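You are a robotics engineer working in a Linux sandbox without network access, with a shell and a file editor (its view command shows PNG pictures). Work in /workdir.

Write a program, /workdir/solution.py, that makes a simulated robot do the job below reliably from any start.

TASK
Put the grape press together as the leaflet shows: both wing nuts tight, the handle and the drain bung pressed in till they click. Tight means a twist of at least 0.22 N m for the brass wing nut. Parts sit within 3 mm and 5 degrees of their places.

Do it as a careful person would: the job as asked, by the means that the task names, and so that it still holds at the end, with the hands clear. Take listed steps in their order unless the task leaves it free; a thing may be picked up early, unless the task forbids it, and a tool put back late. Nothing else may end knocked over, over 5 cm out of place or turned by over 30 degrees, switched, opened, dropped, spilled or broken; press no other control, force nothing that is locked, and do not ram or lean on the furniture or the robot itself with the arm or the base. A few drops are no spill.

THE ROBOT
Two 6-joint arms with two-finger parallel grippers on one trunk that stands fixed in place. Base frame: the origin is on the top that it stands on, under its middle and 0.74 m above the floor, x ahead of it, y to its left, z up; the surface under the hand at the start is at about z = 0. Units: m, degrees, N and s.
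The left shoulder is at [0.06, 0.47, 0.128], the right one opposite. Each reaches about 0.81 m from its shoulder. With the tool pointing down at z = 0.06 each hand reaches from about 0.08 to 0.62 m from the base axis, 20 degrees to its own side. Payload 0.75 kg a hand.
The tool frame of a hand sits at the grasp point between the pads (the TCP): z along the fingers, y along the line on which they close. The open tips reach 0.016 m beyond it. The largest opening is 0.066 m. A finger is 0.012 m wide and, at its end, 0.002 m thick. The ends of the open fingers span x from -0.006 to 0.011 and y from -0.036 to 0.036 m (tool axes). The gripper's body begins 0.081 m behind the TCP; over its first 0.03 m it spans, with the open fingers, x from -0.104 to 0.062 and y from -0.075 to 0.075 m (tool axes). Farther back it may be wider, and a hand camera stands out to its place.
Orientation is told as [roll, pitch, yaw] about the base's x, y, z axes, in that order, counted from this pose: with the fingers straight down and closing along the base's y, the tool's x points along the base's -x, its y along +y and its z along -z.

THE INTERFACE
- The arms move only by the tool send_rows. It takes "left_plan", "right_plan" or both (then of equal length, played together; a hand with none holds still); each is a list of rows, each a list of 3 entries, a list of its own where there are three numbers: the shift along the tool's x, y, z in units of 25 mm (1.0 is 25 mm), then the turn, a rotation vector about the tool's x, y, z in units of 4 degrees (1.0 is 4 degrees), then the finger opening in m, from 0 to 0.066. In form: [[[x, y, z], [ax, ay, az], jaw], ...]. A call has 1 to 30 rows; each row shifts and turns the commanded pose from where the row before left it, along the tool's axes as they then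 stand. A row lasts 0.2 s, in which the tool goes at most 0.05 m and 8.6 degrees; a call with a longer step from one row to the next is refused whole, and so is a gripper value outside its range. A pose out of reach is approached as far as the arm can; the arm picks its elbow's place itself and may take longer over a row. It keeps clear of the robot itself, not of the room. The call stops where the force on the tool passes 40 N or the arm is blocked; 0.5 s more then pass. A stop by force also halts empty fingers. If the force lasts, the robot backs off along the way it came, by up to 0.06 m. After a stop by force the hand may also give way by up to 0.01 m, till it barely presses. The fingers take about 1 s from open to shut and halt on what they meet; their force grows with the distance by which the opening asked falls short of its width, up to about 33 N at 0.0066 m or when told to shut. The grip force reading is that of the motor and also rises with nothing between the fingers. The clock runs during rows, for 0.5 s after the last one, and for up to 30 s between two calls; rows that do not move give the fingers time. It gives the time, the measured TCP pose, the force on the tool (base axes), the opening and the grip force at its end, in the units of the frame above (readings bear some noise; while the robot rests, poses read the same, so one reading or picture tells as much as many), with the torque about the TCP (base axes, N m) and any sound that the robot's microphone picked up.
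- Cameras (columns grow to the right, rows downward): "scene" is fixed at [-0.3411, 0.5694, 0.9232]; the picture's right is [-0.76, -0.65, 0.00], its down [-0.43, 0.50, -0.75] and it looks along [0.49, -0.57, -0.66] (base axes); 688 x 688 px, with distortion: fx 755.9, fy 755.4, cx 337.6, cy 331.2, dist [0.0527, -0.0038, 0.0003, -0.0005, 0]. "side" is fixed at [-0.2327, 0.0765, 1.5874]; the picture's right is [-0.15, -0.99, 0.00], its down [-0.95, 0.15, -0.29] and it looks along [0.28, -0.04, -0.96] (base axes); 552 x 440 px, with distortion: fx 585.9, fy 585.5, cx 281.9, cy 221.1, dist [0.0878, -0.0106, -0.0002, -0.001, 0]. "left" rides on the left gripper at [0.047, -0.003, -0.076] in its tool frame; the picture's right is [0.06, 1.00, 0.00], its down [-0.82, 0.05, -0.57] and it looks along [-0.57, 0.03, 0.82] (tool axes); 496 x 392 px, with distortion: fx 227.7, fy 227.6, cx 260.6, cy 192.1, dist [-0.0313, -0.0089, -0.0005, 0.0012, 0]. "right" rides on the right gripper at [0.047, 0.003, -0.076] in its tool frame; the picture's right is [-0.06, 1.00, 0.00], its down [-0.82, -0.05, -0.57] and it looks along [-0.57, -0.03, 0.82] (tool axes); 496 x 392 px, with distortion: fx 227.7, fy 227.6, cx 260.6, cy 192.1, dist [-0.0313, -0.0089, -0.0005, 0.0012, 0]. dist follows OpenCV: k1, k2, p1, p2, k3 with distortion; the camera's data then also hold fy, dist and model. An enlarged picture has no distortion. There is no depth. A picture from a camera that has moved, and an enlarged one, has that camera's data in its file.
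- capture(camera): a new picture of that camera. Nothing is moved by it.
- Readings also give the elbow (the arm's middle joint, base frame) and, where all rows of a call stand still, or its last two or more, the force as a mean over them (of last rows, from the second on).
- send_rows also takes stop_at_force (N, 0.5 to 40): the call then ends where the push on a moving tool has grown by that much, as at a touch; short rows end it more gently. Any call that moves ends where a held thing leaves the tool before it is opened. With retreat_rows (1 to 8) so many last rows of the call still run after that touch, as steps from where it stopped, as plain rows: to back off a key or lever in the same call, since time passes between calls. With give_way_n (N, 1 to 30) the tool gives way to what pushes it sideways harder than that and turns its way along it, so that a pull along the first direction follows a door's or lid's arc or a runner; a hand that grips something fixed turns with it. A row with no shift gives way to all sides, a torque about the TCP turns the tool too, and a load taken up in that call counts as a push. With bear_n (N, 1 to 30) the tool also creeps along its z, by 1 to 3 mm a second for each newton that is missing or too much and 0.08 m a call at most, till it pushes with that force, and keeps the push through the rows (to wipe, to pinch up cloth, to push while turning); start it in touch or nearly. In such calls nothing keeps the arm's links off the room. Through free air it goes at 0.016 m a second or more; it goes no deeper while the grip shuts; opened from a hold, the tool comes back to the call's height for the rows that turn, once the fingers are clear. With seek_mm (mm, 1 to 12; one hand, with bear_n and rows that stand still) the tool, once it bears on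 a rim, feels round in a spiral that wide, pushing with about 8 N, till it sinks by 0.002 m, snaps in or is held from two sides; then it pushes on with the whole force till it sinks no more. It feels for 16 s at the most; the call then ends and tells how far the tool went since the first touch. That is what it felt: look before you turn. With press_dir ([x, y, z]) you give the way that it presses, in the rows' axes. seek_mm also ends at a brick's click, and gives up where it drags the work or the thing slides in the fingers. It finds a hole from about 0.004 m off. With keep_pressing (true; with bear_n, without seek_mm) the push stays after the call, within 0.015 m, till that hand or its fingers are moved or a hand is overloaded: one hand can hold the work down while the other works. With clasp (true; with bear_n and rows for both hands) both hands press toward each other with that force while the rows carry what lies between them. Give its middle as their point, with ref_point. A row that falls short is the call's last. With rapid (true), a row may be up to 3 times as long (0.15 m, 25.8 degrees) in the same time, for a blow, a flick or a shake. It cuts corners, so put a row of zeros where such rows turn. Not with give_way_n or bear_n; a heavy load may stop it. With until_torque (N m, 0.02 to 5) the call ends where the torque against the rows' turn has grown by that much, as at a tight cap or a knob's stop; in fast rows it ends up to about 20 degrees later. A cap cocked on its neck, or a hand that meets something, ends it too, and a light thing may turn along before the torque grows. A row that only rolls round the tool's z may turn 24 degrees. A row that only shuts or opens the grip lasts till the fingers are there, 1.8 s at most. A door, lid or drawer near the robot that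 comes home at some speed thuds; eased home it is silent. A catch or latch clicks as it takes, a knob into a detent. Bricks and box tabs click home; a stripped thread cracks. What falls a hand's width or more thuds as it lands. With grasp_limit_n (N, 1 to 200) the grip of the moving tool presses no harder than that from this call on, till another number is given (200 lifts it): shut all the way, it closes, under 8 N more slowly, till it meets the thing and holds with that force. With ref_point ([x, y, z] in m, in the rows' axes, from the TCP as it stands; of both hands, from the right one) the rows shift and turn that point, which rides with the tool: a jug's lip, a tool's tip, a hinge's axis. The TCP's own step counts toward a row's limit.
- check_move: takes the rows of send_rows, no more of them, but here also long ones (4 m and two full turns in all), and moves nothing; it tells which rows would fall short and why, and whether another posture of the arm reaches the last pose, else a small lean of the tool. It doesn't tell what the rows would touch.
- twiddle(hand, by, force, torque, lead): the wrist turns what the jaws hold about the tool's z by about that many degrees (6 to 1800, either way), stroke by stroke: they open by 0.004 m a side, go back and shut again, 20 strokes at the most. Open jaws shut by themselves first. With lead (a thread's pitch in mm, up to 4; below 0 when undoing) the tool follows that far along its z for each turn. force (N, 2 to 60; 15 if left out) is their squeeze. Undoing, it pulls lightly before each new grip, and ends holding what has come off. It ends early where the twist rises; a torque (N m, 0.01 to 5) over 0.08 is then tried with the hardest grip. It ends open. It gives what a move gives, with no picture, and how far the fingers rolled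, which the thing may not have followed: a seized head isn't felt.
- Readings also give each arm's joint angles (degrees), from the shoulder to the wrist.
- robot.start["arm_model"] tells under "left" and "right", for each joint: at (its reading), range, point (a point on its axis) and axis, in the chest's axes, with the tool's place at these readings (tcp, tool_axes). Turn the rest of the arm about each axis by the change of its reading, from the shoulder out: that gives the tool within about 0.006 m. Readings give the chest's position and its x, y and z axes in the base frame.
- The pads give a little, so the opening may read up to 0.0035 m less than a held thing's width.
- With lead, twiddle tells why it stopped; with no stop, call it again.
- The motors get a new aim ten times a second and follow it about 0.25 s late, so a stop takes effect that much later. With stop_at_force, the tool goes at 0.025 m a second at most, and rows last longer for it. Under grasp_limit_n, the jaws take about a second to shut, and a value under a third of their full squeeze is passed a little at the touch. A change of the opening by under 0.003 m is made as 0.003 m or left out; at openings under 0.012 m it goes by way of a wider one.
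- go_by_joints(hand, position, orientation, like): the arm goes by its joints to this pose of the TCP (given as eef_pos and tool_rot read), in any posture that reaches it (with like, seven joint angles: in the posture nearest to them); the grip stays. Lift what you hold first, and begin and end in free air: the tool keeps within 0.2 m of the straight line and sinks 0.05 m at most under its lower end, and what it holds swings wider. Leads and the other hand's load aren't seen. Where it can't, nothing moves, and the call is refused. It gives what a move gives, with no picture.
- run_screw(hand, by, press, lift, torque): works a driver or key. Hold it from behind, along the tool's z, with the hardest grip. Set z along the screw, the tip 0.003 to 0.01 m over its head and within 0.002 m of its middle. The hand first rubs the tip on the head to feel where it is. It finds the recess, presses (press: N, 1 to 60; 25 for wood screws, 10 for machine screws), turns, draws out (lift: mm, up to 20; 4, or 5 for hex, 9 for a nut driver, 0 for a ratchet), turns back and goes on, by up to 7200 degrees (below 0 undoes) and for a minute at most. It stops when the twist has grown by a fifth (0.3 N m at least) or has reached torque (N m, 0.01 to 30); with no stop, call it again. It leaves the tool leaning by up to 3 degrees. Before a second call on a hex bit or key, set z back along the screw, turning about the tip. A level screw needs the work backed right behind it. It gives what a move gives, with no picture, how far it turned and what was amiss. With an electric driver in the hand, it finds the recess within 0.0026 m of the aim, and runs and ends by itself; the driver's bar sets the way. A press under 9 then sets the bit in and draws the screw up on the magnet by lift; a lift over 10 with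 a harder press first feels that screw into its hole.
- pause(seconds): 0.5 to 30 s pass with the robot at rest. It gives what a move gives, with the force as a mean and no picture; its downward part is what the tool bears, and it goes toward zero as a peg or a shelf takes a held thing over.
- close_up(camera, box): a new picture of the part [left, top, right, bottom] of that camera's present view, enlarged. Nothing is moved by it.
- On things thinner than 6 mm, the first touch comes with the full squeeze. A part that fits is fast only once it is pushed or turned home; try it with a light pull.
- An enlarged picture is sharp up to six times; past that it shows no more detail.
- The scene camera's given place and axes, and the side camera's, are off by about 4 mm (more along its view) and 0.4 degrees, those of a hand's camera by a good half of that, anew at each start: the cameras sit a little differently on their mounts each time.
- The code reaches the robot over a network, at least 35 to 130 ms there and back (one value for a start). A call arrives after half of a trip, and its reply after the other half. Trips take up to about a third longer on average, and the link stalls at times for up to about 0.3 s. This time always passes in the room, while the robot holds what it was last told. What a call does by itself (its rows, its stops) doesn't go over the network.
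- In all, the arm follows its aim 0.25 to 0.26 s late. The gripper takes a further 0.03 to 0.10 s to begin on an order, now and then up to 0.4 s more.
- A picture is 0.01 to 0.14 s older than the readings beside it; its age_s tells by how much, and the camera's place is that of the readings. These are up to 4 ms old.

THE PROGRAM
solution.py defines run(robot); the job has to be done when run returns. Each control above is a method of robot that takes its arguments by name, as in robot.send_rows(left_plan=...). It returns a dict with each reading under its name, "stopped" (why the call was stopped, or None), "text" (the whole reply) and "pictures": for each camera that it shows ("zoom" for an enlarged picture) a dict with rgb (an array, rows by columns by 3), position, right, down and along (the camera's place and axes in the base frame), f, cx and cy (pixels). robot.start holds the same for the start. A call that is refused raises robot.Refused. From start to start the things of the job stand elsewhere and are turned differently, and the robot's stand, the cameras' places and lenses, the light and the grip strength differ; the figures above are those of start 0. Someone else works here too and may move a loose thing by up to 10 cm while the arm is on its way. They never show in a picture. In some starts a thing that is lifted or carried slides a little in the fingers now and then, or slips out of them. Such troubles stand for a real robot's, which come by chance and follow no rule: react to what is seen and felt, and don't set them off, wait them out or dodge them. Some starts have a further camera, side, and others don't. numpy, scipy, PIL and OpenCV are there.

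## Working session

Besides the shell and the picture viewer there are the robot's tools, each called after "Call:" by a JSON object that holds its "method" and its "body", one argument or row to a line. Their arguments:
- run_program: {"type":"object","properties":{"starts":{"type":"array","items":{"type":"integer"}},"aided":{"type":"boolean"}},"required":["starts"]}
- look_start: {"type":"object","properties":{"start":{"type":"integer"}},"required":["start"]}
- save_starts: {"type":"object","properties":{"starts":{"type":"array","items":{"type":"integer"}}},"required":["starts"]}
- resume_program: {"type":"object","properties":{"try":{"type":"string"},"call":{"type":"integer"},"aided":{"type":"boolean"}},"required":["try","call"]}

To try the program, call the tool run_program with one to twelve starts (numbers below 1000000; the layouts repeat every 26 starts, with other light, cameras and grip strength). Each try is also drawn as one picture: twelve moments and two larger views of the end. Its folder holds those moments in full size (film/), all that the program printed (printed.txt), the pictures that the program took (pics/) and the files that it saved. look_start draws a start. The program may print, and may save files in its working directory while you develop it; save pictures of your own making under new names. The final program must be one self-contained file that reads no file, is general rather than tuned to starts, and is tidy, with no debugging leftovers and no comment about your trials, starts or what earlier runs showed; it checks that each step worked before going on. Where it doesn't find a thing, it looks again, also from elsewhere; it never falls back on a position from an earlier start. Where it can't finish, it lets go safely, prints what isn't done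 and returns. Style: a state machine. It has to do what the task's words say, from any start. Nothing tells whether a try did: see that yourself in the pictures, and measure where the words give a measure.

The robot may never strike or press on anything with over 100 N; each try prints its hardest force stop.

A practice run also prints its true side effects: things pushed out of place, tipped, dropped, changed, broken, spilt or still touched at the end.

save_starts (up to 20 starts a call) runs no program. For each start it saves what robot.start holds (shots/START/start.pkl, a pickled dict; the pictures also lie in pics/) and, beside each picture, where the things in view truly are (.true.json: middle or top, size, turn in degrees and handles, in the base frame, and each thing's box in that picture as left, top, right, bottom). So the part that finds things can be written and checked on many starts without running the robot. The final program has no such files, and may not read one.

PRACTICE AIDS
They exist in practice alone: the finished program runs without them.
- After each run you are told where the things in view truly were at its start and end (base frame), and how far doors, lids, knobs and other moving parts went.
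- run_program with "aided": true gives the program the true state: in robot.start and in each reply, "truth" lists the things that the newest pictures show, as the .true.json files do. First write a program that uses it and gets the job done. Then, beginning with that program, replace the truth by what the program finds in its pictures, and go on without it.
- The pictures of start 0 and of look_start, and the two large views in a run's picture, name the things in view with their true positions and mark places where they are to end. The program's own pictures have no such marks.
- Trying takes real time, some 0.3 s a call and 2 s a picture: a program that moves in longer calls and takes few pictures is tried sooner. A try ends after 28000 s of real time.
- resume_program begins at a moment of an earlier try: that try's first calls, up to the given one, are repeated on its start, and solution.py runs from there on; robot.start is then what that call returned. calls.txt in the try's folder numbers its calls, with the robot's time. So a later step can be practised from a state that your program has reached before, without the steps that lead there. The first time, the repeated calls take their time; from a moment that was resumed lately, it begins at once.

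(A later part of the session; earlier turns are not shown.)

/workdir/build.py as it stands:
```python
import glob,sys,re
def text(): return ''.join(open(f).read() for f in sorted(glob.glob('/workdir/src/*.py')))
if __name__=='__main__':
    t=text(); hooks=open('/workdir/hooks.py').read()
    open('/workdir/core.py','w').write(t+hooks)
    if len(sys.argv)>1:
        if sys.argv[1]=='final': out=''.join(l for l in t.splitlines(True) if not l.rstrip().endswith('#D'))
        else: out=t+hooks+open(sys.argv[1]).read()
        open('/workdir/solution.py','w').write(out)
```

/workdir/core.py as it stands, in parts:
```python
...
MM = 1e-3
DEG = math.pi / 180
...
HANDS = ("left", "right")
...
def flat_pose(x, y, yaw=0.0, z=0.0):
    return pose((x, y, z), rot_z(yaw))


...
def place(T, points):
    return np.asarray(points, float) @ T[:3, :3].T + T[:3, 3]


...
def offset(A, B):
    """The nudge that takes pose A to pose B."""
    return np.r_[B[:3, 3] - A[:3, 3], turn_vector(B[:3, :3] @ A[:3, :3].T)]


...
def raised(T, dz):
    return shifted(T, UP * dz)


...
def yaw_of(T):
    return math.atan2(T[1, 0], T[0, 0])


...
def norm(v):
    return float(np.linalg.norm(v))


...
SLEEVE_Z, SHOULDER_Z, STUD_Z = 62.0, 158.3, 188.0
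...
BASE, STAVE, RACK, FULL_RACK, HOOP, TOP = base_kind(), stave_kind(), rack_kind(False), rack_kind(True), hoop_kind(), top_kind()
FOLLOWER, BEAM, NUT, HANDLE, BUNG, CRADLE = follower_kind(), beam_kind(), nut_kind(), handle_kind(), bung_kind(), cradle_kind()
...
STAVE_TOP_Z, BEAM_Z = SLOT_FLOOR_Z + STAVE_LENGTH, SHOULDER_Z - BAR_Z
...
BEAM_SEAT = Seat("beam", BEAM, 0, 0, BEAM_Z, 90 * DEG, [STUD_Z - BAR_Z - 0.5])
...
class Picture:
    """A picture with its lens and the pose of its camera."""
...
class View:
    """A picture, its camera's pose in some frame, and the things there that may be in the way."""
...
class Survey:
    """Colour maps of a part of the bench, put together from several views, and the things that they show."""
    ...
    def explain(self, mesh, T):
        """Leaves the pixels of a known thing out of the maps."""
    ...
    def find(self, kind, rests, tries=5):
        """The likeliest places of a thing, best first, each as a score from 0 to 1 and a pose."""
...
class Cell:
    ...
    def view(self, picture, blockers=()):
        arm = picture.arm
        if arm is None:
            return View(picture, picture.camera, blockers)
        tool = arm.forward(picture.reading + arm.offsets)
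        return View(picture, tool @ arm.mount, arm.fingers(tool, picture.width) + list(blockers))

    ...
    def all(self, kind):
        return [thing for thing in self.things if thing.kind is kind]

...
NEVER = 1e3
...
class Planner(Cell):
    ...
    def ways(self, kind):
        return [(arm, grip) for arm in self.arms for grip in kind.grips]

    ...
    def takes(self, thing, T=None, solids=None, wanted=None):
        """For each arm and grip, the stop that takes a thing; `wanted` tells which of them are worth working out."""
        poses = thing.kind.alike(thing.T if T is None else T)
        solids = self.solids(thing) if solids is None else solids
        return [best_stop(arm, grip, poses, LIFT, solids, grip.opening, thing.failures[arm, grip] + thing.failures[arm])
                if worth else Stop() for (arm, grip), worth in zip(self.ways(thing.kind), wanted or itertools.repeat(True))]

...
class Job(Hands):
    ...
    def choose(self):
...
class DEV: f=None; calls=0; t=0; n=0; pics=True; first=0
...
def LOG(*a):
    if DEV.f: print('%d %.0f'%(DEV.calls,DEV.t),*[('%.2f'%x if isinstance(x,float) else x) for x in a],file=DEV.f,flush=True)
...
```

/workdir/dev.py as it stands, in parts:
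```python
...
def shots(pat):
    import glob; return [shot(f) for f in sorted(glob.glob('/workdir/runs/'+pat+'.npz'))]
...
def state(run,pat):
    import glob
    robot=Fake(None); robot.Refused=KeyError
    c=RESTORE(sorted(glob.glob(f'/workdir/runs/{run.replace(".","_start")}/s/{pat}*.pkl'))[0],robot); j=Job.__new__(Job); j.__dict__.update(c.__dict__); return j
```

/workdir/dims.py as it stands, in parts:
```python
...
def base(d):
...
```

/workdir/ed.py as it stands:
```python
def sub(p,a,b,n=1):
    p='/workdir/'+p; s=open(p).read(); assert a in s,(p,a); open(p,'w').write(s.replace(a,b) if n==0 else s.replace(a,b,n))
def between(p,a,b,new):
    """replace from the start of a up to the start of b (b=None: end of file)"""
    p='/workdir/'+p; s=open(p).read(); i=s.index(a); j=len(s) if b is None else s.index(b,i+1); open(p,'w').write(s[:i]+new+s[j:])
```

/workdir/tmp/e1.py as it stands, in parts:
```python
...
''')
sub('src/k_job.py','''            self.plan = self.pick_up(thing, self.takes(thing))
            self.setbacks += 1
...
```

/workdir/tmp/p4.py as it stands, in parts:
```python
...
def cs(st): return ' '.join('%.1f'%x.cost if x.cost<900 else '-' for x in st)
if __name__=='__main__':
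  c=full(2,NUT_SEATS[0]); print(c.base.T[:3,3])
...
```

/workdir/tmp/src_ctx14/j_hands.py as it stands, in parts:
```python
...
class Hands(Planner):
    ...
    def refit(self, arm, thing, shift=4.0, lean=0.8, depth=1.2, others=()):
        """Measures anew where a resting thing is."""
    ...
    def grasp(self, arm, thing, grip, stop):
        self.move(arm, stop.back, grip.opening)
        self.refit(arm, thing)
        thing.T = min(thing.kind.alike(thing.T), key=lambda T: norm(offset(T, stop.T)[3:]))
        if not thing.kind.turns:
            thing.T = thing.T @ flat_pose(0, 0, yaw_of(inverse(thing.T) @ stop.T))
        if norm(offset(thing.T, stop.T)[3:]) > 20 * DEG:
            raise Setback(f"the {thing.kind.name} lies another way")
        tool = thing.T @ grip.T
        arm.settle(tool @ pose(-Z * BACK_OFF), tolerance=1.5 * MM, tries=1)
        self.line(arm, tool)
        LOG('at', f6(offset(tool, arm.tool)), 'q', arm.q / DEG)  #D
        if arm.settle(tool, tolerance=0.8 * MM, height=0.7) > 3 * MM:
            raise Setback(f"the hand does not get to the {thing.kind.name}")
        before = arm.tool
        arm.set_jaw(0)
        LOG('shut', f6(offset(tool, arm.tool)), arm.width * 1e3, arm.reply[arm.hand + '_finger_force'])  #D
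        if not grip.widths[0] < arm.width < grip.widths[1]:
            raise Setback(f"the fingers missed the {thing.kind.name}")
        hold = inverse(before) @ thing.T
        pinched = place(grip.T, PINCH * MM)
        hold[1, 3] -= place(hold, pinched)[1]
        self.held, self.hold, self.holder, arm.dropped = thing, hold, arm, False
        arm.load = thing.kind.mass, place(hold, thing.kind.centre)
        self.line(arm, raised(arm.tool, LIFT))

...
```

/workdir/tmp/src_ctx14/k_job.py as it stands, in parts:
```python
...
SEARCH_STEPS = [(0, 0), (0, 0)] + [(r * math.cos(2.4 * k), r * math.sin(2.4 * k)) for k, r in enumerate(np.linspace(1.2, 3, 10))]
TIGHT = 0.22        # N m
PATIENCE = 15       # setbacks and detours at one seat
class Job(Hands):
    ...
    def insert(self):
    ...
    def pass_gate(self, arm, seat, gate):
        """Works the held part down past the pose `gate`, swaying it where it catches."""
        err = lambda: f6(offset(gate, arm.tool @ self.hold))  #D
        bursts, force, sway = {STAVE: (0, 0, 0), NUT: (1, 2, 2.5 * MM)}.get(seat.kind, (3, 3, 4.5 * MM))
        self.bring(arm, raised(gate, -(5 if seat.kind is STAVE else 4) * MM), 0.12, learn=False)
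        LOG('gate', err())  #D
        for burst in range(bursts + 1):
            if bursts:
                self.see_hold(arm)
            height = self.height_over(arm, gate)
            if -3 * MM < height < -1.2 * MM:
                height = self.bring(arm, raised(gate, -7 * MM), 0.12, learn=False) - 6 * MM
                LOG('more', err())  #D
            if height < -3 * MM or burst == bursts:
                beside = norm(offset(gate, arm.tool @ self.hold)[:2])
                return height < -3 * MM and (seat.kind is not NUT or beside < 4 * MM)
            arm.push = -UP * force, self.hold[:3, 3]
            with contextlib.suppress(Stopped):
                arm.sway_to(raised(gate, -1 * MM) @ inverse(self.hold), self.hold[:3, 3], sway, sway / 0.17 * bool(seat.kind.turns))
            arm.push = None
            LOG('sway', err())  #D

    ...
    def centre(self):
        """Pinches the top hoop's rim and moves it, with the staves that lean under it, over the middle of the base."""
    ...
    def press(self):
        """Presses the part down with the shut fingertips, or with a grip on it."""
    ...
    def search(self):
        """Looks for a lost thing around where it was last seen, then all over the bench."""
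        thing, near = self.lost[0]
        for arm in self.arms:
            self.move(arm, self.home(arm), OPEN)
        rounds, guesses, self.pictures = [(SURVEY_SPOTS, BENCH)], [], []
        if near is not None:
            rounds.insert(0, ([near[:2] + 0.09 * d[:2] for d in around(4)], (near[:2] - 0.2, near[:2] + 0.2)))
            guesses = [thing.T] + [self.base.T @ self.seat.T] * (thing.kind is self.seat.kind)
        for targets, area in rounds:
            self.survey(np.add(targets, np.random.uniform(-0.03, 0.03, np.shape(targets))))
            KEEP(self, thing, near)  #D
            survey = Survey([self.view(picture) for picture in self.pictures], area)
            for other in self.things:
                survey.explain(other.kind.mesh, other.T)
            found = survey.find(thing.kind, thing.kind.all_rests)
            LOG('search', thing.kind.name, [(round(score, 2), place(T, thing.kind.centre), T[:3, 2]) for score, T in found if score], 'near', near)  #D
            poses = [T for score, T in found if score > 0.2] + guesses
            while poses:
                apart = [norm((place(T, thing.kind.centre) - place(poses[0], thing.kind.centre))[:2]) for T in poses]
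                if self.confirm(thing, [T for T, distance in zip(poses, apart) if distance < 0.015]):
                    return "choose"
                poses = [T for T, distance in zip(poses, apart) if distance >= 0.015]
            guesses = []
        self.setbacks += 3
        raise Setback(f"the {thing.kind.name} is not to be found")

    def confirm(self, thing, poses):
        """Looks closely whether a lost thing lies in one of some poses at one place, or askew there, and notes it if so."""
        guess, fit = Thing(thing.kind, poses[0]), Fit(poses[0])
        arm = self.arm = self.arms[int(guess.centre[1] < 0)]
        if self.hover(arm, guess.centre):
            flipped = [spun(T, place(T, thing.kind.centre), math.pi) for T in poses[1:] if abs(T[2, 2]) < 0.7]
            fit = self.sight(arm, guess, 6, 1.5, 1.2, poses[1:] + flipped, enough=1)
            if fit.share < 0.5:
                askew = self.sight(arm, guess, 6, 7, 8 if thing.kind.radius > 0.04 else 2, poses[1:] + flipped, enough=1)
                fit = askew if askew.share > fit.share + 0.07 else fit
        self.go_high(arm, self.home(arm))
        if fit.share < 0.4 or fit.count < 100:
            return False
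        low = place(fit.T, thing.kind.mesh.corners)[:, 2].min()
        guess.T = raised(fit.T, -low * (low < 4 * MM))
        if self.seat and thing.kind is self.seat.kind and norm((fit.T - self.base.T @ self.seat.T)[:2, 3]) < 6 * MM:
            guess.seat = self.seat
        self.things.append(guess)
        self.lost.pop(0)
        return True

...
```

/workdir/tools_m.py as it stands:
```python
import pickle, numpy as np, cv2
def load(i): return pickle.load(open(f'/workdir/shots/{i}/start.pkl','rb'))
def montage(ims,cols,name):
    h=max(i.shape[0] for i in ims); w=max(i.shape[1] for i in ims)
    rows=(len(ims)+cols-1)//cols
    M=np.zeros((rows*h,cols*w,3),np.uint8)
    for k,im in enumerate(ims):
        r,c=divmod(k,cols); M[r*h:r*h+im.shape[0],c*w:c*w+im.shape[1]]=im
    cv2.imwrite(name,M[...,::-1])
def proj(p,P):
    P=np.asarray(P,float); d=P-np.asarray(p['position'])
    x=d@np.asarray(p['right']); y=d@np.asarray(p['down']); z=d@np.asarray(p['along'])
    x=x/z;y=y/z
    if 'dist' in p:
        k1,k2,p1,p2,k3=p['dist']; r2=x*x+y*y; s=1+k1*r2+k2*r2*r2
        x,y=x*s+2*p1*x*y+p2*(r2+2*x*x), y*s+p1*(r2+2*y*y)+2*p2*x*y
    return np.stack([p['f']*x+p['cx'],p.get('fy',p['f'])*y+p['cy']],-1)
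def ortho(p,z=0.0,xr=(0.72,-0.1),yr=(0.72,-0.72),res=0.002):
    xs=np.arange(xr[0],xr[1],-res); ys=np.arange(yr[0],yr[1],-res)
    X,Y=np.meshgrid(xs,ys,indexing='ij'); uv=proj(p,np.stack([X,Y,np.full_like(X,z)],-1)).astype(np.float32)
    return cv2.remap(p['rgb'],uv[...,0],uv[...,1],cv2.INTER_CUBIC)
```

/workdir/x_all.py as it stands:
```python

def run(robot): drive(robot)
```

```bash
cd /workdir && cat > tmp/e2.py <<'E'
import sys; sys.path.insert(0,'/workdir')
from ed import *
sub('src/k_job.py','''        LOG('gate', err())  #D
''','''        LOG('gate', err())  #D
        hold = self.hold
''')
sub('src/k_job.py','''            if height < -3 * MM or burst == bursts:
''','''            wedged = seat is BEAM_SEAT and norm(offset(hold, self.hold)[[3, 5]]) > 1.5 * DEG
            if height < -3 * MM or burst == bursts or wedged:
''')
between('src/k_job.py','''            survey = Survey([self.view(picture) for picture in self.pictures], area)
''','''            while poses:''','''            poses = self.likely_poses(thing.kind, area) + guesses
''')
sub('src/k_job.py','''    def confirm(self, thing, poses):''','''    def likely_poses(self, kind, area):
        """Where the present pictures seem to show a stray part: on an area of the bench, or on top of the press."""
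        views, middle, poses = [self.view(picture) for picture in self.pictures], self.base.T[:2, 3], []
        ledges = [z * MM for other, z in LEDGES if any(thing.seat for thing in self.all(other))]
        for level, bounds in [(0.0, area)] + [(z, (middle - 0.12, middle + 0.12)) for z in ledges]:
            survey = Survey(views, bounds)
            for other in self.things:
                if not level or other.kind is kind or not (other.seat or other is self.base):
                    survey.explain(other.kind.mesh, other.T)
            found = survey.find(kind, [raised(rest, level) for rest in kind.all_rests])
            LOG('search', kind.name, level, [(round(score, 2), place(T, kind.centre), T[:3, 2]) for score, T in found if score])  #D
            poses += [T for score, T in found if score > (0.4 if level else 0.2)]
        return poses

    def confirm(self, thing, poses):''')
sub('src/k_job.py','''TIGHT = 0.22 ''','''LEDGES = [(STAVE, STAVE_TOP_Z), (BEAM, SHOULDER_Z + 16)]      # parts of the press on which a dropped part may land
TIGHT = 0.22 ''')
sub('src/j_hands.py','''        self.refit(arm, thing)
        thing.T = min(''','''        self.refit(arm, thing, others=[flat_pose(*thing.centre[:2], yaw_of(thing.T) + angle) @ rest
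                                       for rest in thing.kind.rests for angle in (0, math.pi) if thing.kind is HANDLE])
        thing.T = min(''')
E
python3 tmp/e2.py && python3 build.py x_all.py && cat tmp/t4.py | head -30; sed -n '/def search/,/def likely/p' src/k_job.py
```

```text
from dev import *
import core,glob,time
def test(run,n,n2):
    c=state(run,'%04d_search'%n); thing,near=c.lost[0]
    pics=[]
    for r in c.kept:
        p=Picture(r,r['camera'],r['white'])
        if r['hand']: p.arm=c.arms[HANDS.index(r['hand'])]; p.reading=r['reading']; p.width=r['width']
        pics.append(p)
    t0=time.process_time()
    s=Survey([c.view(p) for p in pics],(near[:2]-0.2,near[:2]+0.2))
    for o in c.things: s.explain(o.kind.mesh,o.T)
    kind={'wing nut':NUT,'handle':HANDLE,'beam':BEAM,'bung':BUNG,'stave':STAVE}[thing.kind.name]
    found=s.find(kind,kind.all_rests); t1=time.process_time()
    poses=[T for sc,T in found if sc>0.2]; poses=[T for T in poses if norm((place(T,kind.centre)-place(poses[0],kind.centre))[:2])<0.015]
    p,Ts=shots(run.replace('.','_start')+'/v/%04d*'%n2)[0]
    c.close_photo=lambda *a:p; c.view=lambda pic,bl=():View(p,p.camera,bl); c.hover=lambda *a:True; c.go_high=lambda *a:True
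    thing.kind=kind; ok=c.confirm(thing,poses); T=c.things[-1].T
    plan=None
    if ok:
        t=c.things[-1]; tk=c.takes(t); plan=[(a.hand[0],kind.grips.index(g),round(x.cost,1)) for (a,g),x in zip(c.ways(kind),tk) if x.cost<NEVER]
    print(run,n,len(poses),ok,'pitch %.0f roll %.0f low %.1f'%(np.degrees(np.arccos(T[2,2])),np.degrees(np.arcsin(T[2,0])),place(T,kind.mesh.corners)[:,2].min()*1e3),'cpu %.0f %.0f'%(t1-t0,time.process_time()-t1),plan)
for a in [('050.15',433,435),('050.15',648,650),('050.17',431,433),('050.17',644,646),('050.19',413,415),('050.19',626,628),('050.22',452,454),('050.22',678,680),('050.15',799,801),('050.19',857,859),('050.22',890,892),('050.17',293,295),('050.22',102,104),('050.17',100,102)]:
    try: test(*a)
    except Exception as e: print(a,repr(e))
    def search(self):
        """Looks for a lost thing around where it was last seen, then all over the bench."""
        thing, near = self.lost[0]
        for arm in self.arms:
            self.move(arm, self.home(arm), OPEN)
        rounds, guesses, self.pictures = [(SURVEY_SPOTS, BENCH)], [], []
        if near is not None:
            rounds.insert(0, ([near[:2] + 0.09 * d[:2] for d in around(4)], (near[:2] - 0.2, near[:2] + 0.2)))
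            guesses = [thing.T] + [self.base.T @ self.seat.T] * (thing.kind is self.seat.kind)
        for targets, area in rounds:
            self.survey(np.add(targets, np.random.uniform(-0.03, 0.03, np.shape(targets))))
            KEEP(self, thing, near)  #D
            poses = self.likely_poses(thing.kind, area) + guesses
            while poses:
                apart = [norm((place(T, thing.kind.centre) - place(poses[0], thing.kind.centre))[:2]) for T in poses]
                if self.confirm(thing, [T for T, distance in zip(poses, apart) if distance < 0.015]):
                    return "choose"
                poses = [T for T, distance in zip(poses, apart) if distance >= 0.015]
            guesses = []
        self.setbacks += 3
        raise Setback(f"the {thing.kind.name} is not to be found")

    def likely_poses(self, kind, area):
```

```bash
cd /workdir && cat > tmp/t7.py <<'E'
from dev import *
import core,glob,time
def load(run,n):
    c=state(run,'%04d_search'%n); thing,near=c.lost[0]; pics=[]
    for r in c.kept:
        p=Picture(r,r['camera'],r['white'])
        if r['hand']: p.arm=c.arms[HANDS.index(r['hand'])]; p.reading=r['reading']; p.width=r['width']
        pics.append(p)
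    c.pictures=pics; return c,thing,near
class F:
    def write(s,x): print(x,end='',file=__import__('sys').stdout)
    def flush(s): pass
if __name__=='__main__':
  for n,n2 in((551,557),(608,614),(663,None)):
    c,thing,near=load('053.160',n); core.DEV.f=F(); core.DEV.pics=False; t0=time.process_time()
    poses=c.likely_poses(thing.kind,(near[:2]-0.2,near[:2]+0.2)); print(len(poses),time.process_time()-t0)
    if not poses or not n2: continue
    p,Ts=shots('053_start160/v/%04d*'%n2)[0]; view=c.view
    c.close_photo=lambda *a:p; c.view=lambda pic,bl=():View(p,p.camera,bl); c.hover=lambda *a:True; c.go_high=lambda *a:True
    ok=c.confirm(thing,poses[:2]); core.DEV.f=None; print(ok,thing.centre,c.things[-1].T)
    if ok:
        t=c.things[-1]; print([(a.hand[0],BEAM.grips.index(g),round(x.cost,1)) for (a,g),x in zip(c.ways(BEAM),c.takes(t)) if x.cost<NEVER])
        c.setbacks=0; print(c.choose(),c.plan.arm.hand,BEAM.grips.index(c.plan.grip),c.plan.cost,c.plan.rest)
E
./py tmp/t7.py 2>&1 | cut -c1-260
```

```text
551 0 search beam 0.00 []
551 0 search beam 0.13 [(0.66, array([0.27, 0.01, 0.14]), array([-1.  , -0.01,  0.  ])), (0.48, array([ 0.27, -0.11,  0.14]), array([-1.  , -0.01, -0.  ])), (0.45, array([0.27, 0.08, 0.14]), array([-1.  , -0.02,  0.  ])), (0.42, array([ 0.26, -0.05,  0.19]), a
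4 1.4407288440000001
551 0 refit beam [1.9 0.3 -1.1|-0.0 -0.6 -0.2] 0.54 496 0.54 0.37 0.48
True [0.39 0.49 0.04] [[ 0.01 -0.01 -1.    0.32]
 [-1.    0.   -0.01  0.02]
 [ 0.    1.   -0.01  0.14]
 [ 0.    0.    0.    1.  ]]
[('l', 14, np.float64(72.1)), ('r', 14, np.float64(50.3))]
take right 14 51.866402046037095 [[ 0.   -1.    0.    0.43]
 [ 1.    0.    0.   -0.24]
 [ 0.    0.    1.    0.  ]
 [ 0.    0.    0.    1.  ]]
608 0 search beam 0.00 []
608 0 search beam 0.13 [(0.65, array([0.27, 0.02, 0.14]), array([-1.  , -0.02, -0.  ])), (0.46, array([ 0.27, -0.05,  0.14]), array([-1.  , -0.02, -0.  ])), (0.44, array([0.27, 0.09, 0.14]), array([1.  , 0.02, 0.  ])), (0.35, array([ 0.27, -0.11,  0.14]), arra
3 1.2537728379999997
608 0 refit beam [-92.4 -1.9 -1.8|-2.1 0.4 179.7] 0.53 496 0.51 0.36 0.35
True [0.39 0.49 0.04] [[-0.01 -0.02  1.    0.22]
 [ 1.    0.    0.01  0.01]
 [-0.    1.    0.02  0.14]
 [ 0.    0.    0.    1.  ]]
[('l', 15, np.float64(3.5)), ('l', 16, np.float64(3.6))]
take left 16 6.659746714079152 [[-0.71 -0.    0.71  0.34]
 [ 0.71 -0.    0.71  0.18]
 [ 0.    1.    0.    0.02]
 [ 0.    0.    0.    1.  ]]
663 0 search beam 0.00 [(0.15, array([0.31, 0.15, 0.02]), array([ 0.84, -0.54, -0.  ]))]
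663 0 search beam 0.13 [(0.65, array([0.27, 0.02, 0.14]), array([-1.  , -0.02, -0.  ])), (0.45, array([0.27, 0.08, 0.14]), array([ 1.  ,  0.02, -0.  ])), (0.43, array([ 0.27, -0.07,  0.14]), array([1.  , 0.02, 0.  ]))]
3 1.1542368930000002
```

```bash
cd /workdir && python3 build.py x_all.py
```

```text
(no output)
```

Call:
{"method": "run_program", "body": {
  "starts": [183,186,193,196,173,174,181,189,190,192]
}}

```text
start 183: the program ran to its end; ended at 1586 s after 854 calls; force stops 0; side effects: none; picture: runs/054_start183/film.png
truly, at the start (base frame, m): oak stave middle [0.187, 0.308, 0.066], turned -84.0 degrees; oak stave middle [0.239, 0.313, 0.066], turned -84.0 degrees; oak stave middle [0.192, 0.262, 0.066], turned -84.0 degrees; oak stave middle [0.244, 0.267, 0.066], turned -84.0 degrees; oak stave middle [0.197, 0.216, 0.066], turned -84.0 degrees; oak stave middle [0.249, 0.222, 0.066], turned -84.0 degrees; oak stave middle [0.218, -0.187, 0.066], turned -98.0 degrees; oak stave middle [0.269, -0.193, 0.066], turned -98.0 degrees; oak stave middle [0.212, -0.232, 0.066], turned -98.0 degrees; oak stave middle [0.263, -0.239, 0.066], turned -98.0 degrees; oak stave middle [0.206, -0.278, 0.066], turned -98.0 degrees; oak stave middle [0.257, -0.285, 0.066], turned -98.0 degrees; black eared hoop middle [0.394, 0.188, 0.008], turned -83.0 degrees; tinned top hoop middle [0.418, -0.279, 0.01], turned -63.0 degrees; press follower middle [0.235, -0.547, 0.042], turned 29.0 degrees; red press beam middle [0.513, 0.456, 0.044], turned -101.0 degrees
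truly, at the end (base frame, m): oak stave middle [0.239, -0.015, 0.07], turned -166.0 degrees; oak stave middle [0.31, 0.056, 0.07], turned -105.0 degrees; oak stave middle [0.255, 0.041, 0.07], turned -45.0 degrees; oak stave middle [0.336, 0.041, 0.07], turned -135.0 degrees; oak stave middle [0.253, -0.042, 0.07], turned -135.0 degrees; oak stave middle [0.28, 0.056, 0.07], turned -75.0 degrees; oak stave middle [0.28, -0.057, 0.07], turned -105.0 degrees; oak stave middle [0.31, -0.056, 0.07], turned 105.0 degrees; oak stave middle [0.239, 0.015, 0.07], turned -15.0 degrees; oak stave middle [0.336, -0.041, 0.07], turned -45.0 degrees; oak stave middle [0.351, 0.015, 0.07], turned -165.0 degrees; oak stave middle [0.351, -0.015, 0.07], turned -15.0 degrees; black eared hoop middle [0.294, -0.001, 0.07], turned -90.0 degrees; tinned top hoop middle [0.295, -0.001, 0.121], turned -121.0 degrees; press follower middle [0.294, -0.001, 0.072], turned 21.0 degrees; red press beam middle [0.295, -0.001, 0.163], turned -90.0 degrees
Setback in insert: stopped in row 6 (right hand): the held thing left 
END 20 t 1586

start 186: the program ran to its end; ended at 1808 s after 966 calls; force stops 0; side effects: none; picture: runs/054_start186/film.png
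truly, at the start (base frame, m): oak stave middle [0.191, 0.203, 0.066], turned -94.0 degrees; oak stave middle [0.243, 0.199, 0.066], turned -94.0 degrees; oak stave middle [0.187, 0.157, 0.066], turned -94.0 degrees; oak stave middle [0.239, 0.153, 0.066], turned -94.0 degrees; oak stave middle [0.184, 0.111, 0.066], turned -94.0 degrees; oak stave middle [0.236, 0.107, 0.066], turned -94.0 degrees; oak stave middle [0.206, -0.203, 0.066], turned -92.0 degrees; oak stave middle [0.258, -0.205, 0.066], turned -92.0 degrees; oak stave middle [0.205, -0.249, 0.066], turned -92.0 degrees; oak stave middle [0.257, -0.251, 0.066], turned -92.0 degrees; oak stave middle [0.203, -0.295, 0.066], turned -92.0 degrees; oak stave middle [0.255, -0.297, 0.066], turned -92.0 degrees; black eared hoop middle [0.411, 0.115, 0.008], turned -82.0 degrees; tinned top hoop middle [0.398, -0.189, 0.01], turned -97.0 degrees; press follower middle [0.315, -0.401, 0.042], turned -87.0 degrees; red press beam middle [0.39, 0.488, 0.044], turned -154.0 degrees
truly, at the end (base frame, m): oak stave middle [0.336, 0.041, 0.07], turned -135.0 degrees; oak stave middle [0.239, -0.015, 0.07], turned -165.0 degrees; oak stave middle [0.254, 0.041, 0.07], turned -46.0 degrees; oak stave middle [0.254, -0.041, 0.07], turned -135.0 degrees; oak stave middle [0.28, 0.056, 0.07], turned -76.0 degrees; oak stave middle [0.31, 0.056, 0.07], turned -105.0 degrees; oak stave middle [0.28, -0.056, 0.07], turned -105.0 degrees; oak stave middle [0.336, -0.041, 0.07], turned -45.0 degrees; oak stave middle [0.351, -0.015, 0.07], turned -15.0 degrees; oak stave middle [0.239, 0.015, 0.07], turned -15.0 degrees; oak stave middle [0.351, 0.015, 0.07], turned -164.0 degrees; oak stave middle [0.31, -0.056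, 0.07], turned 105.0 degrees; black eared hoop middle [0.296, 0.0, 0.07], turned -90.0 degrees; tinned top hoop middle [0.295, -0.001, 0.121], turned -7.0 degrees; press follower middle [0.294, 0.0, 0.072], turned -87.0 degrees; red press beam middle [0.295, 0.0, 0.163], turned 90.0 degrees
Setback in take: the hand does not get to the stave
Setback in insert: stopped in row 7 (right hand): the held thing left 
END 20 t 1808

start 193: the program ran to its end; ended at 1808 s after 917 calls; force stops 0; side effects: none; picture: runs/054_start193/film.png
truly, at the start (base frame, m): oak stave middle [0.133, 0.226, 0.066], turned -98.0 degrees; oak stave middle [0.184, 0.219, 0.066], turned -98.0 degrees; oak stave middle [0.126, 0.181, 0.066], turned -98.0 degrees; oak stave middle [0.178, 0.174, 0.066], turned -98.0 degrees; oak stave middle [0.12, 0.135, 0.066], turned -98.0 degrees; oak stave middle [0.171, 0.128, 0.066], turned -98.0 degrees; oak stave middle [0.07, -0.166, 0.066], turned -61.0 degrees; oak stave middle [0.115, -0.141, 0.066], turned -61.0 degrees; oak stave middle [0.092, -0.206, 0.066], turned -61.0 degrees; oak stave middle [0.137, -0.181, 0.066], turned -61.0 degrees; oak stave middle [0.114, -0.247, 0.066], turned -61.0 degrees; oak stave middle [0.16, -0.222, 0.066], turned -61.0 degrees; black eared hoop middle [0.395, 0.21, 0.008], turned -88.0 degrees; tinned top hoop middle [0.443, -0.185, 0.01], turned -89.0 degrees; press follower middle [0.498, -0.359, 0.042], turned -174.0 degrees; red press beam middle [0.503, 0.263, 0.044], turned 10.0 degrees
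truly, at the end (base frame, m): oak stave middle [0.31, 0.056, 0.07], turned -105.0 degrees; oak stave middle [0.239, -0.015, 0.07], turned -165.0 degrees; oak stave middle [0.336, 0.041, 0.07], turned -135.0 degrees; oak stave middle [0.254, -0.041, 0.07], turned -135.0 degrees; oak stave middle [0.254, 0.041, 0.07], turned -45.0 degrees; oak stave middle [0.28, 0.055, 0.07], turned -75.0 degrees; oak stave middle [0.336, -0.041, 0.07], turned -45.0 degrees; oak stave middle [0.28, -0.056, 0.07], turned -105.0 degrees; oak stave middle [0.351, -0.015, 0.07], turned -16.0 degrees; oak stave middle [0.239, 0.015, 0.07], turned -14.0 degrees; oak stave middle [0.351, 0.015, 0.07], turned -165.0 degrees; oak stave middle [0.31, -0.056, 0.07], turned 105.0 degrees; black eared hoop middle [0.295, 0.001, 0.07], turned -90.0 degrees; tinned top hoop middle [0.295, -0.001, 0.121], turned 29.0 degrees; press follower middle [0.295, 0.0, 0.072], turned -97.0 degrees; red press beam middle [0.295, 0.0, 0.163], turned 90.0 degrees
END 20 t 1808

start 196: the program ran to its end; ended at 1671 s after 924 calls; force stops 0; side effects: none; picture: runs/054_start196/film.png
truly, at the start (base frame, m): oak stave middle [0.125, 0.185, 0.066], turned -114.0 degrees; oak stave middle [0.172, 0.164, 0.066], turned -114.0 degrees; oak stave middle [0.106, 0.143, 0.066], turned -114.0 degrees; oak stave middle [0.153, 0.122, 0.066], turned -114.0 degrees; oak stave middle [0.087, 0.101, 0.066], turned -114.0 degrees; oak stave middle [0.134, 0.08, 0.066], turned -114.0 degrees; oak stave middle [0.21, -0.172, 0.066], turned -110.0 degrees; oak stave middle [0.259, -0.19, 0.066], turned -110.0 degrees; oak stave middle [0.194, -0.215, 0.066], turned -110.0 degrees;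 oak stave middle [0.243, -0.233, 0.066], turned -110.0 degrees; oak stave middle [0.178, -0.259, 0.066], turned -110.0 degrees; oak stave middle [0.227, -0.276, 0.066], turned -110.0 degrees; black eared hoop middle [0.395, 0.215, 0.008], turned -90.0 degrees; tinned top hoop middle [0.434, -0.188, 0.01], turned -1.0 degrees; press follower middle [0.407, -0.439, 0.042], turned 76.0 degrees; red press beam middle [0.355, 0.115, 0.044], turned -74.0 degrees
truly, at the end (base frame, m): oak stave middle [0.31, 0.056, 0.07], turned -105.0 degrees; oak stave middle [0.239, -0.015, 0.07], turned -166.0 degrees; oak stave middle [0.254, 0.041, 0.07], turned -45.0 degrees; oak stave middle [0.28, 0.056, 0.07], turned -75.0 degrees; oak stave middle [0.254, -0.041, 0.07], turned 45.0 degrees; oak stave middle [0.336, 0.041, 0.07], turned -135.0 degrees; oak stave middle [0.28, -0.057, 0.07], turned -105.0 degrees; oak stave middle [0.351, 0.015, 0.07], turned 15.0 degrees; oak stave middle [0.31, -0.056, 0.07], turned 106.0 degrees; oak stave middle [0.336, -0.041, 0.07], turned -45.0 degrees; oak stave middle [0.351, -0.015, 0.07], turned -15.0 degrees; oak stave middle [0.24, 0.015, 0.07], turned -15.0 degrees; black eared hoop middle [0.295, 0.0, 0.07], turned -90.0 degrees; tinned top hoop middle [0.296, -0.001, 0.121], turned 135.0 degrees; press follower middle [0.296, -0.001, 0.072], turned 151.0 degrees; red press beam middle [0.295, -0.001, 0.163], turned -90.0 degrees
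Setback in put_down: stopped in row 6 (left hand): the held thing left
END 20 t 1671

start 173: the program ran to its end; ended at 1469 s after 795 calls; force stops 0; side effects: none; picture: runs/054_start173/film.png
truly, at the start (base frame, m): oak stave middle [0.066, 0.24, 0.066], turned -52.0 degrees; oak stave middle [0.107, 0.272, 0.066], turned -52.0 degrees; oak stave middle [0.094, 0.203, 0.066], turned -52.0 degrees; oak stave middle [0.135, 0.235, 0.066], turned -52.0 degrees; oak stave middle [0.122, 0.167, 0.066], turned -52.0 degrees; oak stave middle [0.163, 0.199, 0.066], turned -52.0 degrees; oak stave middle [0.175, -0.175, 0.066], turned -104.0 degrees; oak stave middle [0.226, -0.188, 0.066], turned -104.0 degrees; oak stave middle [0.164, -0.22, 0.066], turned -104.0 degrees; oak stave middle [0.214, -0.233, 0.066], turned -104.0 degrees; oak stave middle [0.153, -0.265, 0.066], turned -104.0 degrees; oak stave middle [0.203, -0.277, 0.066], turned -104.0 degrees; black eared hoop middle [0.395, 0.215, 0.008], turned -90.0 degrees; tinned top hoop middle [0.429, -0.113, 0.01], turned 74.0 degrees; press follower middle [0.446, -0.29, 0.042], turned -164.0 degrees; red press beam middle [0.504, 0.381, 0.044], turned 93.0 degrees
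truly, at the end (base frame, m): oak stave middle [0.254, -0.041, 0.07], turned -135.0 degrees; oak stave middle [0.31, 0.056, 0.07], turned 75.0 degrees; oak stave middle [0.28, 0.056, 0.07], turned -76.0 degrees; oak stave middle [0.336, 0.041, 0.07], turned -135.0 degrees; oak stave middle [0.254, 0.041, 0.07], turned -46.0 degrees; oak stave middle [0.239, -0.015, 0.07], turned -165.0 degrees; oak stave middle [0.28, -0.056, 0.07], turned -105.0 degrees; oak stave middle [0.351, 0.015, 0.07], turned 15.0 degrees; oak stave middle [0.31, -0.056, 0.07], turned 105.0 degrees; oak stave middle [0.351, -0.015, 0.07], turned -15.0 degrees; oak stave middle [0.336, -0.041, 0.07], turned -45.0 degrees; oak stave middle [0.239, 0.015, 0.07], turned -15.0 degrees; black eared hoop middle [0.295, 0.001, 0.07], turned -90.0 degrees; tinned top hoop middle [0.294, 0.0, 0.121], turned 103.0 degrees; press follower middle [0.296, -0.001, 0.072], turned -90.0 degrees; red press beam middle [0.296, 0.0, 0.163], turned 90.0 degrees
END 20 t 1469

start 174: the program ran to its end; ended at 1786 s after 934 calls; force stops 0; side effects: none; picture: runs/054_start174/film.png
truly, at the start (base frame, m): oak stave middle [0.162, 0.201, 0.066], turned -122.0 degrees; oak stave middle [0.206, 0.174, 0.066], turned -122.0 degrees; oak stave middle [0.137, 0.162, 0.066], turned -122.0 degrees; oak stave middle [0.182, 0.135, 0.066], turned -122.0 degrees; oak stave middle [0.113, 0.123, 0.066], turned -122.0 degrees; oak stave middle [0.157, 0.096, 0.066], turned -122.0 degrees; oak stave middle [0.169, -0.096, 0.066], turned -83.0 degrees; oak stave middle [0.221, -0.09, 0.066], turned -83.0 degrees; oak stave middle [0.174, -0.142, 0.066], turned -83.0 degrees; oak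 stave middle [0.226, -0.136, 0.066], turned -83.0 degrees; oak stave middle [0.18, -0.187, 0.066], turned -83.0 degrees; oak stave middle [0.231, -0.181, 0.066], turned -83.0 degrees; black eared hoop middle [0.395, 0.215, 0.008], turned -90.0 degrees; tinned top hoop middle [0.391, -0.122, 0.01], turned -4.0 degrees; press follower middle [0.336, -0.327, 0.042], turned 100.0 degrees; red press beam middle [0.346, 0.139, 0.044], turned -97.0 degrees
truly, at the end (base frame, m): oak stave middle [0.239, -0.015, 0.07], turned -165.0 degrees; oak stave middle [0.336, 0.041, 0.07], turned -135.0 degrees; oak stave middle [0.28, 0.056, 0.07], turned -75.0 degrees; oak stave middle [0.31, 0.056, 0.07], turned -106.0 degrees; oak stave middle [0.254, 0.041, 0.07], turned -45.0 degrees; oak stave middle [0.254, -0.041, 0.07], turned -135.0 degrees; oak stave middle [0.351, 0.015, 0.07], turned 14.0 degrees; oak stave middle [0.28, -0.056, 0.07], turned -105.0 degrees; oak stave middle [0.336, -0.041, 0.07], turned -45.0 degrees; oak stave middle [0.31, -0.056, 0.07], turned 105.0 degrees; oak stave middle [0.351, -0.015, 0.07], turned -15.0 degrees; oak stave middle [0.24, 0.015, 0.07], turned -15.0 degrees; black eared hoop middle [0.295, 0.001, 0.07], turned -90.0 degrees; tinned top hoop middle [0.294, -0.001, 0.121], turned -4.0 degrees; press follower middle [0.296, 0.002, 0.072], turned 175.0 degrees; red press beam middle [0.295, -0.001, 0.163], turned -90.0 degrees
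END 20 t 1786

start 181: the program ran to its end; ended at 1651 s after 902 calls; force stops 0; side effects: none; picture: runs/054_start181/film.png
truly, at the start (base frame, m): oak stave middle [0.102, 0.165, 0.066], turned -82.0 degrees; oak stave middle [0.154, 0.172, 0.066], turned -82.0 degrees; oak stave middle [0.108, 0.12, 0.066], turned -82.0 degrees; oak stave middle [0.16, 0.127, 0.066], turned -82.0 degrees; oak stave middle [0.114, 0.074, 0.066], turned -82.0 degrees; oak stave middle [0.166, 0.081, 0.066], turned -82.0 degrees; oak stave middle [0.221, -0.231, 0.066], turned -86.0 degrees; oak stave middle [0.273, -0.228, 0.066], turned -86.0 degrees; oak stave middle [0.224, -0.277, 0.066], turned -86.0 degrees; oak stave middle [0.276, -0.274, 0.066], turned -86.0 degrees; oak stave middle [0.228, -0.323, 0.066], turned -86.0 degrees; oak stave middle [0.279, -0.32, 0.066], turned -86.0 degrees; black eared hoop middle [0.384, 0.191, 0.008], turned 93.0 degrees; tinned top hoop middle [0.414, -0.183, 0.01], turned 82.0 degrees; press follower middle [0.479, -0.408, 0.042], turned 137.0 degrees; red press beam middle [0.524, 0.305, 0.044], turned 36.0 degrees
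truly, at the end (base frame, m): oak stave middle [0.31, 0.056, 0.07], turned 76.0 degrees; oak stave middle [0.239, -0.015, 0.07], turned -164.0 degrees; oak stave middle [0.254, 0.041, 0.07], turned -45.0 degrees; oak stave middle [0.254, -0.041, 0.07], turned -135.0 degrees; oak stave middle [0.336, 0.041, 0.07], turned -135.0 degrees; oak stave middle [0.28, 0.056, 0.07], turned -75.0 degrees; oak stave middle [0.28, -0.056, 0.07], turned -105.0 degrees; oak stave middle [0.336, -0.041, 0.07], turned -45.0 degrees; oak stave middle [0.239, 0.015, 0.07], turned -15.0 degrees; oak stave middle [0.351, -0.015, 0.07], turned -15.0 degrees; oak stave middle [0.31, -0.056, 0.07], turned -75.0 degrees; oak stave middle [0.351, 0.015, 0.07], turned 15.0 degrees; black eared hoop middle [0.295, 0.0, 0.07], turned 90.0 degrees; tinned top hoop middle [0.295, 0.0, 0.121], turned 22.0 degrees; press follower middle [0.296, 0.001, 0.072], turned -149.0 degrees; red press beam middle [0.295, 0.001, 0.163], turned -90.0 degrees
END 20 t 1651

start 189: the program ran to its end; ended at 2045 s after 1148 calls; force stops 0; side effects: none; picture: runs/054_start189/film.png
truly, at the start (base frame, m): oak stave middle [0.234, 0.266, 0.066], turned -93.0 degrees; oak stave middle [0.286, 0.264, 0.066], turned -93.0 degrees; oak stave middle [0.232, 0.22, 0.066], turned -93.0 degrees; oak stave middle [0.284, 0.218, 0.066], turned -93.0 degrees; oak stave middle [0.23, 0.174, 0.066], turned -93.0 degrees; oak stave middle [0.282, 0.172, 0.066], turned -93.0 degrees; oak stave middle [0.134, -0.135, 0.066], turned -121.0 degrees; oak stave middle [0.179, -0.162, 0.066], turned -121.0 degrees; oak stave middle [0.111, -0.175, 0.066], turned -121.0 degrees; oak stave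 middle [0.155, -0.202, 0.066], turned -121.0 degrees; oak stave middle [0.087, -0.215, 0.066], turned -121.0 degrees; oak stave middle [0.132, -0.241, 0.066], turned -121.0 degrees; black eared hoop middle [0.395, 0.165, 0.008], turned -90.0 degrees; tinned top hoop middle [0.335, -0.287, 0.01], turned -79.0 degrees; press follower middle [0.528, -0.386, 0.042], turned 101.0 degrees; red press beam middle [0.145, 0.112, 0.044], turned -101.0 degrees
truly, at the end (base frame, m): oak stave middle [0.254, -0.009, 0.07], turned 135.0 degrees; oak stave middle [0.239, -0.035, 0.07], turned 165.0 degrees; oak stave middle [0.28, 0.006, 0.07], turned -75.0 degrees; oak stave middle [0.239, -0.065, 0.07], turned -165.0 degrees; oak stave middle [0.254, -0.091, 0.07], turned -135.0 degrees; oak stave middle [0.335, -0.01, 0.07], turned -135.0 degrees; oak stave middle [0.31, 0.006, 0.07], turned -105.0 degrees; oak stave middle [0.28, -0.107, 0.07], turned -105.0 degrees; oak stave middle [0.31, -0.107, 0.07], turned 105.0 degrees; oak stave middle [0.351, -0.065, 0.07], turned -15.0 degrees; oak stave middle [0.351, -0.035, 0.07], turned 15.0 degrees; oak stave middle [0.336, -0.091, 0.07], turned -45.0 degrees; black eared hoop middle [0.294, -0.051, 0.07], turned -90.0 degrees; tinned top hoop middle [0.295, -0.051, 0.121], turned 81.0 degrees; press follower middle [0.295, -0.052, 0.072], turned 161.0 degrees; red press beam middle [0.295, -0.051, 0.163], turned 90.0 degrees
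Setback in take: the top hoop is not where it was
Setback in insert: stopped in row 7 (right hand): the held thing left 
Setback in take: stopped in row 7 (right hand): the held thing left th
Setback in take: stopped in row 6 (right hand): the held thing left th
Setback in insert: stopped in row 6 (right hand): the held thing left 
Setback in take: stopped in row 7 (right hand): the held thing left th
Setback in take: stopped in row 7 (right hand): the held thing left th
Setback in take: stopped in row 6 (right hand): the held thing left th
Setback in take: stopped in row 6 (right hand): the held thing left th
END 20 t 2045

start 190: the program ran to its end; ended at 1735 s after 911 calls; force stops 0; side effects: none; picture: runs/054_start190/film.png
truly, at the start (base frame, m): oak stave middle [0.127, 0.121, 0.066], turned -57.0 degrees; oak stave middle [0.171, 0.149, 0.066], turned -57.0 degrees; oak stave middle [0.152, 0.082, 0.066], turned -57.0 degrees; oak stave middle [0.196, 0.111, 0.066], turned -57.0 degrees; oak stave middle [0.178, 0.044, 0.066], turned -57.0 degrees; oak stave middle [0.221, 0.073, 0.066], turned -57.0 degrees; oak stave middle [0.204, -0.331, 0.066], turned -87.0 degrees; oak stave middle [0.256, -0.328, 0.066], turned -87.0 degrees; oak stave middle [0.206, -0.377, 0.066], turned -87.0 degrees; oak stave middle [0.258, -0.374, 0.066], turned -87.0 degrees; oak stave middle [0.209, -0.423, 0.066], turned -87.0 degrees; oak stave middle [0.261, -0.42, 0.066], turned -87.0 degrees; black eared hoop middle [0.406, 0.112, 0.008], turned -80.0 degrees; tinned top hoop middle [0.414, -0.235, 0.01], turned -79.0 degrees; press follower middle [0.47, -0.492, 0.042], turned 85.0 degrees; red press beam middle [0.319, 0.41,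 0.044], turned 45.0 degrees
truly, at the end (base frame, m): oak stave middle [0.31, -0.044, 0.07], turned -105.0 degrees; oak stave middle [0.254, -0.141, 0.07], turned 44.0 degrees; oak stave middle [0.254, -0.059, 0.07], turned -45.0 degrees; oak stave middle [0.28, -0.156, 0.07], turned -105.0 degrees; oak stave middle [0.239, -0.115, 0.07], turned -165.0 degrees; oak stave middle [0.28, -0.044, 0.07], turned -75.0 degrees; oak stave middle [0.336, -0.059, 0.07], turned -135.0 degrees; oak stave middle [0.351, -0.115, 0.07], turned 165.0 degrees; oak stave middle [0.31, -0.156, 0.07], turned -76.0 degrees; oak stave middle [0.239, -0.085, 0.07], turned -15.0 degrees; oak stave middle [0.336, -0.141, 0.07], turned -45.0 degrees; oak stave middle [0.351, -0.085, 0.07], turned 15.0 degrees; black eared hoop middle [0.295, -0.1, 0.07], turned -90.0 degrees; tinned top hoop middle [0.295, -0.1, 0.121], turned -48.0 degrees; press follower middle [0.295, -0.1, 0.072], turned 83.0 degrees; red press beam middle [0.296, -0.099, 0.163], turned 90.0 degrees
END 20 t 1735

start 192: the program ran to its end; ended at 2430 s after 1358 calls; force stops 0; side effects: none; picture: runs/054_start192/film.png
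truly, at the start (base frame, m): oak stave middle [0.115, 0.068, 0.066], turned -52.0 degrees; oak stave middle [0.156, 0.101, 0.066], turned -52.0 degrees; oak stave middle [0.144, 0.032, 0.066], turned -52.0 degrees; oak stave middle [0.185, 0.064, 0.066], turned -52.0 degrees; oak stave middle [0.172, -0.004, 0.066], turned -52.0 degrees; oak stave middle [0.213, 0.028, 0.066], turned -52.0 degrees; oak stave middle [0.232, -0.322, 0.066], turned -89.0 degrees; oak stave middle [0.284, -0.32, 0.066], turned -89.0 degrees; oak stave middle [0.233, -0.368, 0.066], turned -89.0 degrees; oak stave middle [0.285, -0.366, 0.066], turned -89.0 degrees; oak stave middle [0.234, -0.414, 0.066], turned -89.0 degrees; oak stave middle [0.286, -0.412, 0.066], turned -89.0 degrees; black eared hoop middle [0.405, 0.088, 0.008], turned -87.0 degrees; tinned top hoop middle [0.481, -0.476, 0.01], turned -13.0 degrees; press follower middle [0.189, -0.595, 0.042], turned 97.0 degrees; red press beam middle [0.133, 0.316, 0.044], turned -139.0 degrees
truly, at the end (base frame, m): oak stave middle [0.31, -0.044, 0.07], turned -105.0 degrees; oak stave middle [0.28, -0.156, 0.07], turned -105.0 degrees; oak stave middle [0.254, -0.141, 0.07], turned -135.0 degrees; oak stave middle [0.28, -0.044, 0.07], turned -76.0 degrees; oak stave middle [0.254, -0.059, 0.07], turned -46.0 degrees; oak stave middle [0.239, -0.085, 0.07], turned -15.0 degrees; oak stave middle [0.31, -0.156, 0.07], turned -75.0 degrees; oak stave middle [0.239, -0.115, 0.07], turned -165.0 degrees; oak stave middle [0.336, -0.059, 0.07], turned -135.0 degrees; oak stave middle [0.351, -0.115, 0.07], turned -15.0 degrees; oak stave middle [0.336, -0.141, 0.07], turned -45.0 degrees; oak stave middle [0.351,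 -0.085, 0.07], turned 15.0 degrees; black eared hoop middle [0.294, -0.1, 0.07], turned -90.0 degrees; tinned top hoop middle [0.295, -0.1, 0.121], turned -59.0 degrees; press follower middle [0.295, -0.101, 0.072], turned -11.0 degrees; red press beam middle [0.295, -0.101, 0.163], turned 90.0 degrees
Setback in insert: stopped in row 8 (left hand): the held thing left t
Setback in search: the eared hoop is not to be found
Setback in search: the eared hoop is not to be found
Setback in search: the eared hoop is not to be found
Setback in search: the eared hoop is not to be found
SKIP eared hoop
Setback in insert: stopped in row 7 (right hand): the held thing left 
Setback in insert: the bung does not go in
END 20 t 2430
```

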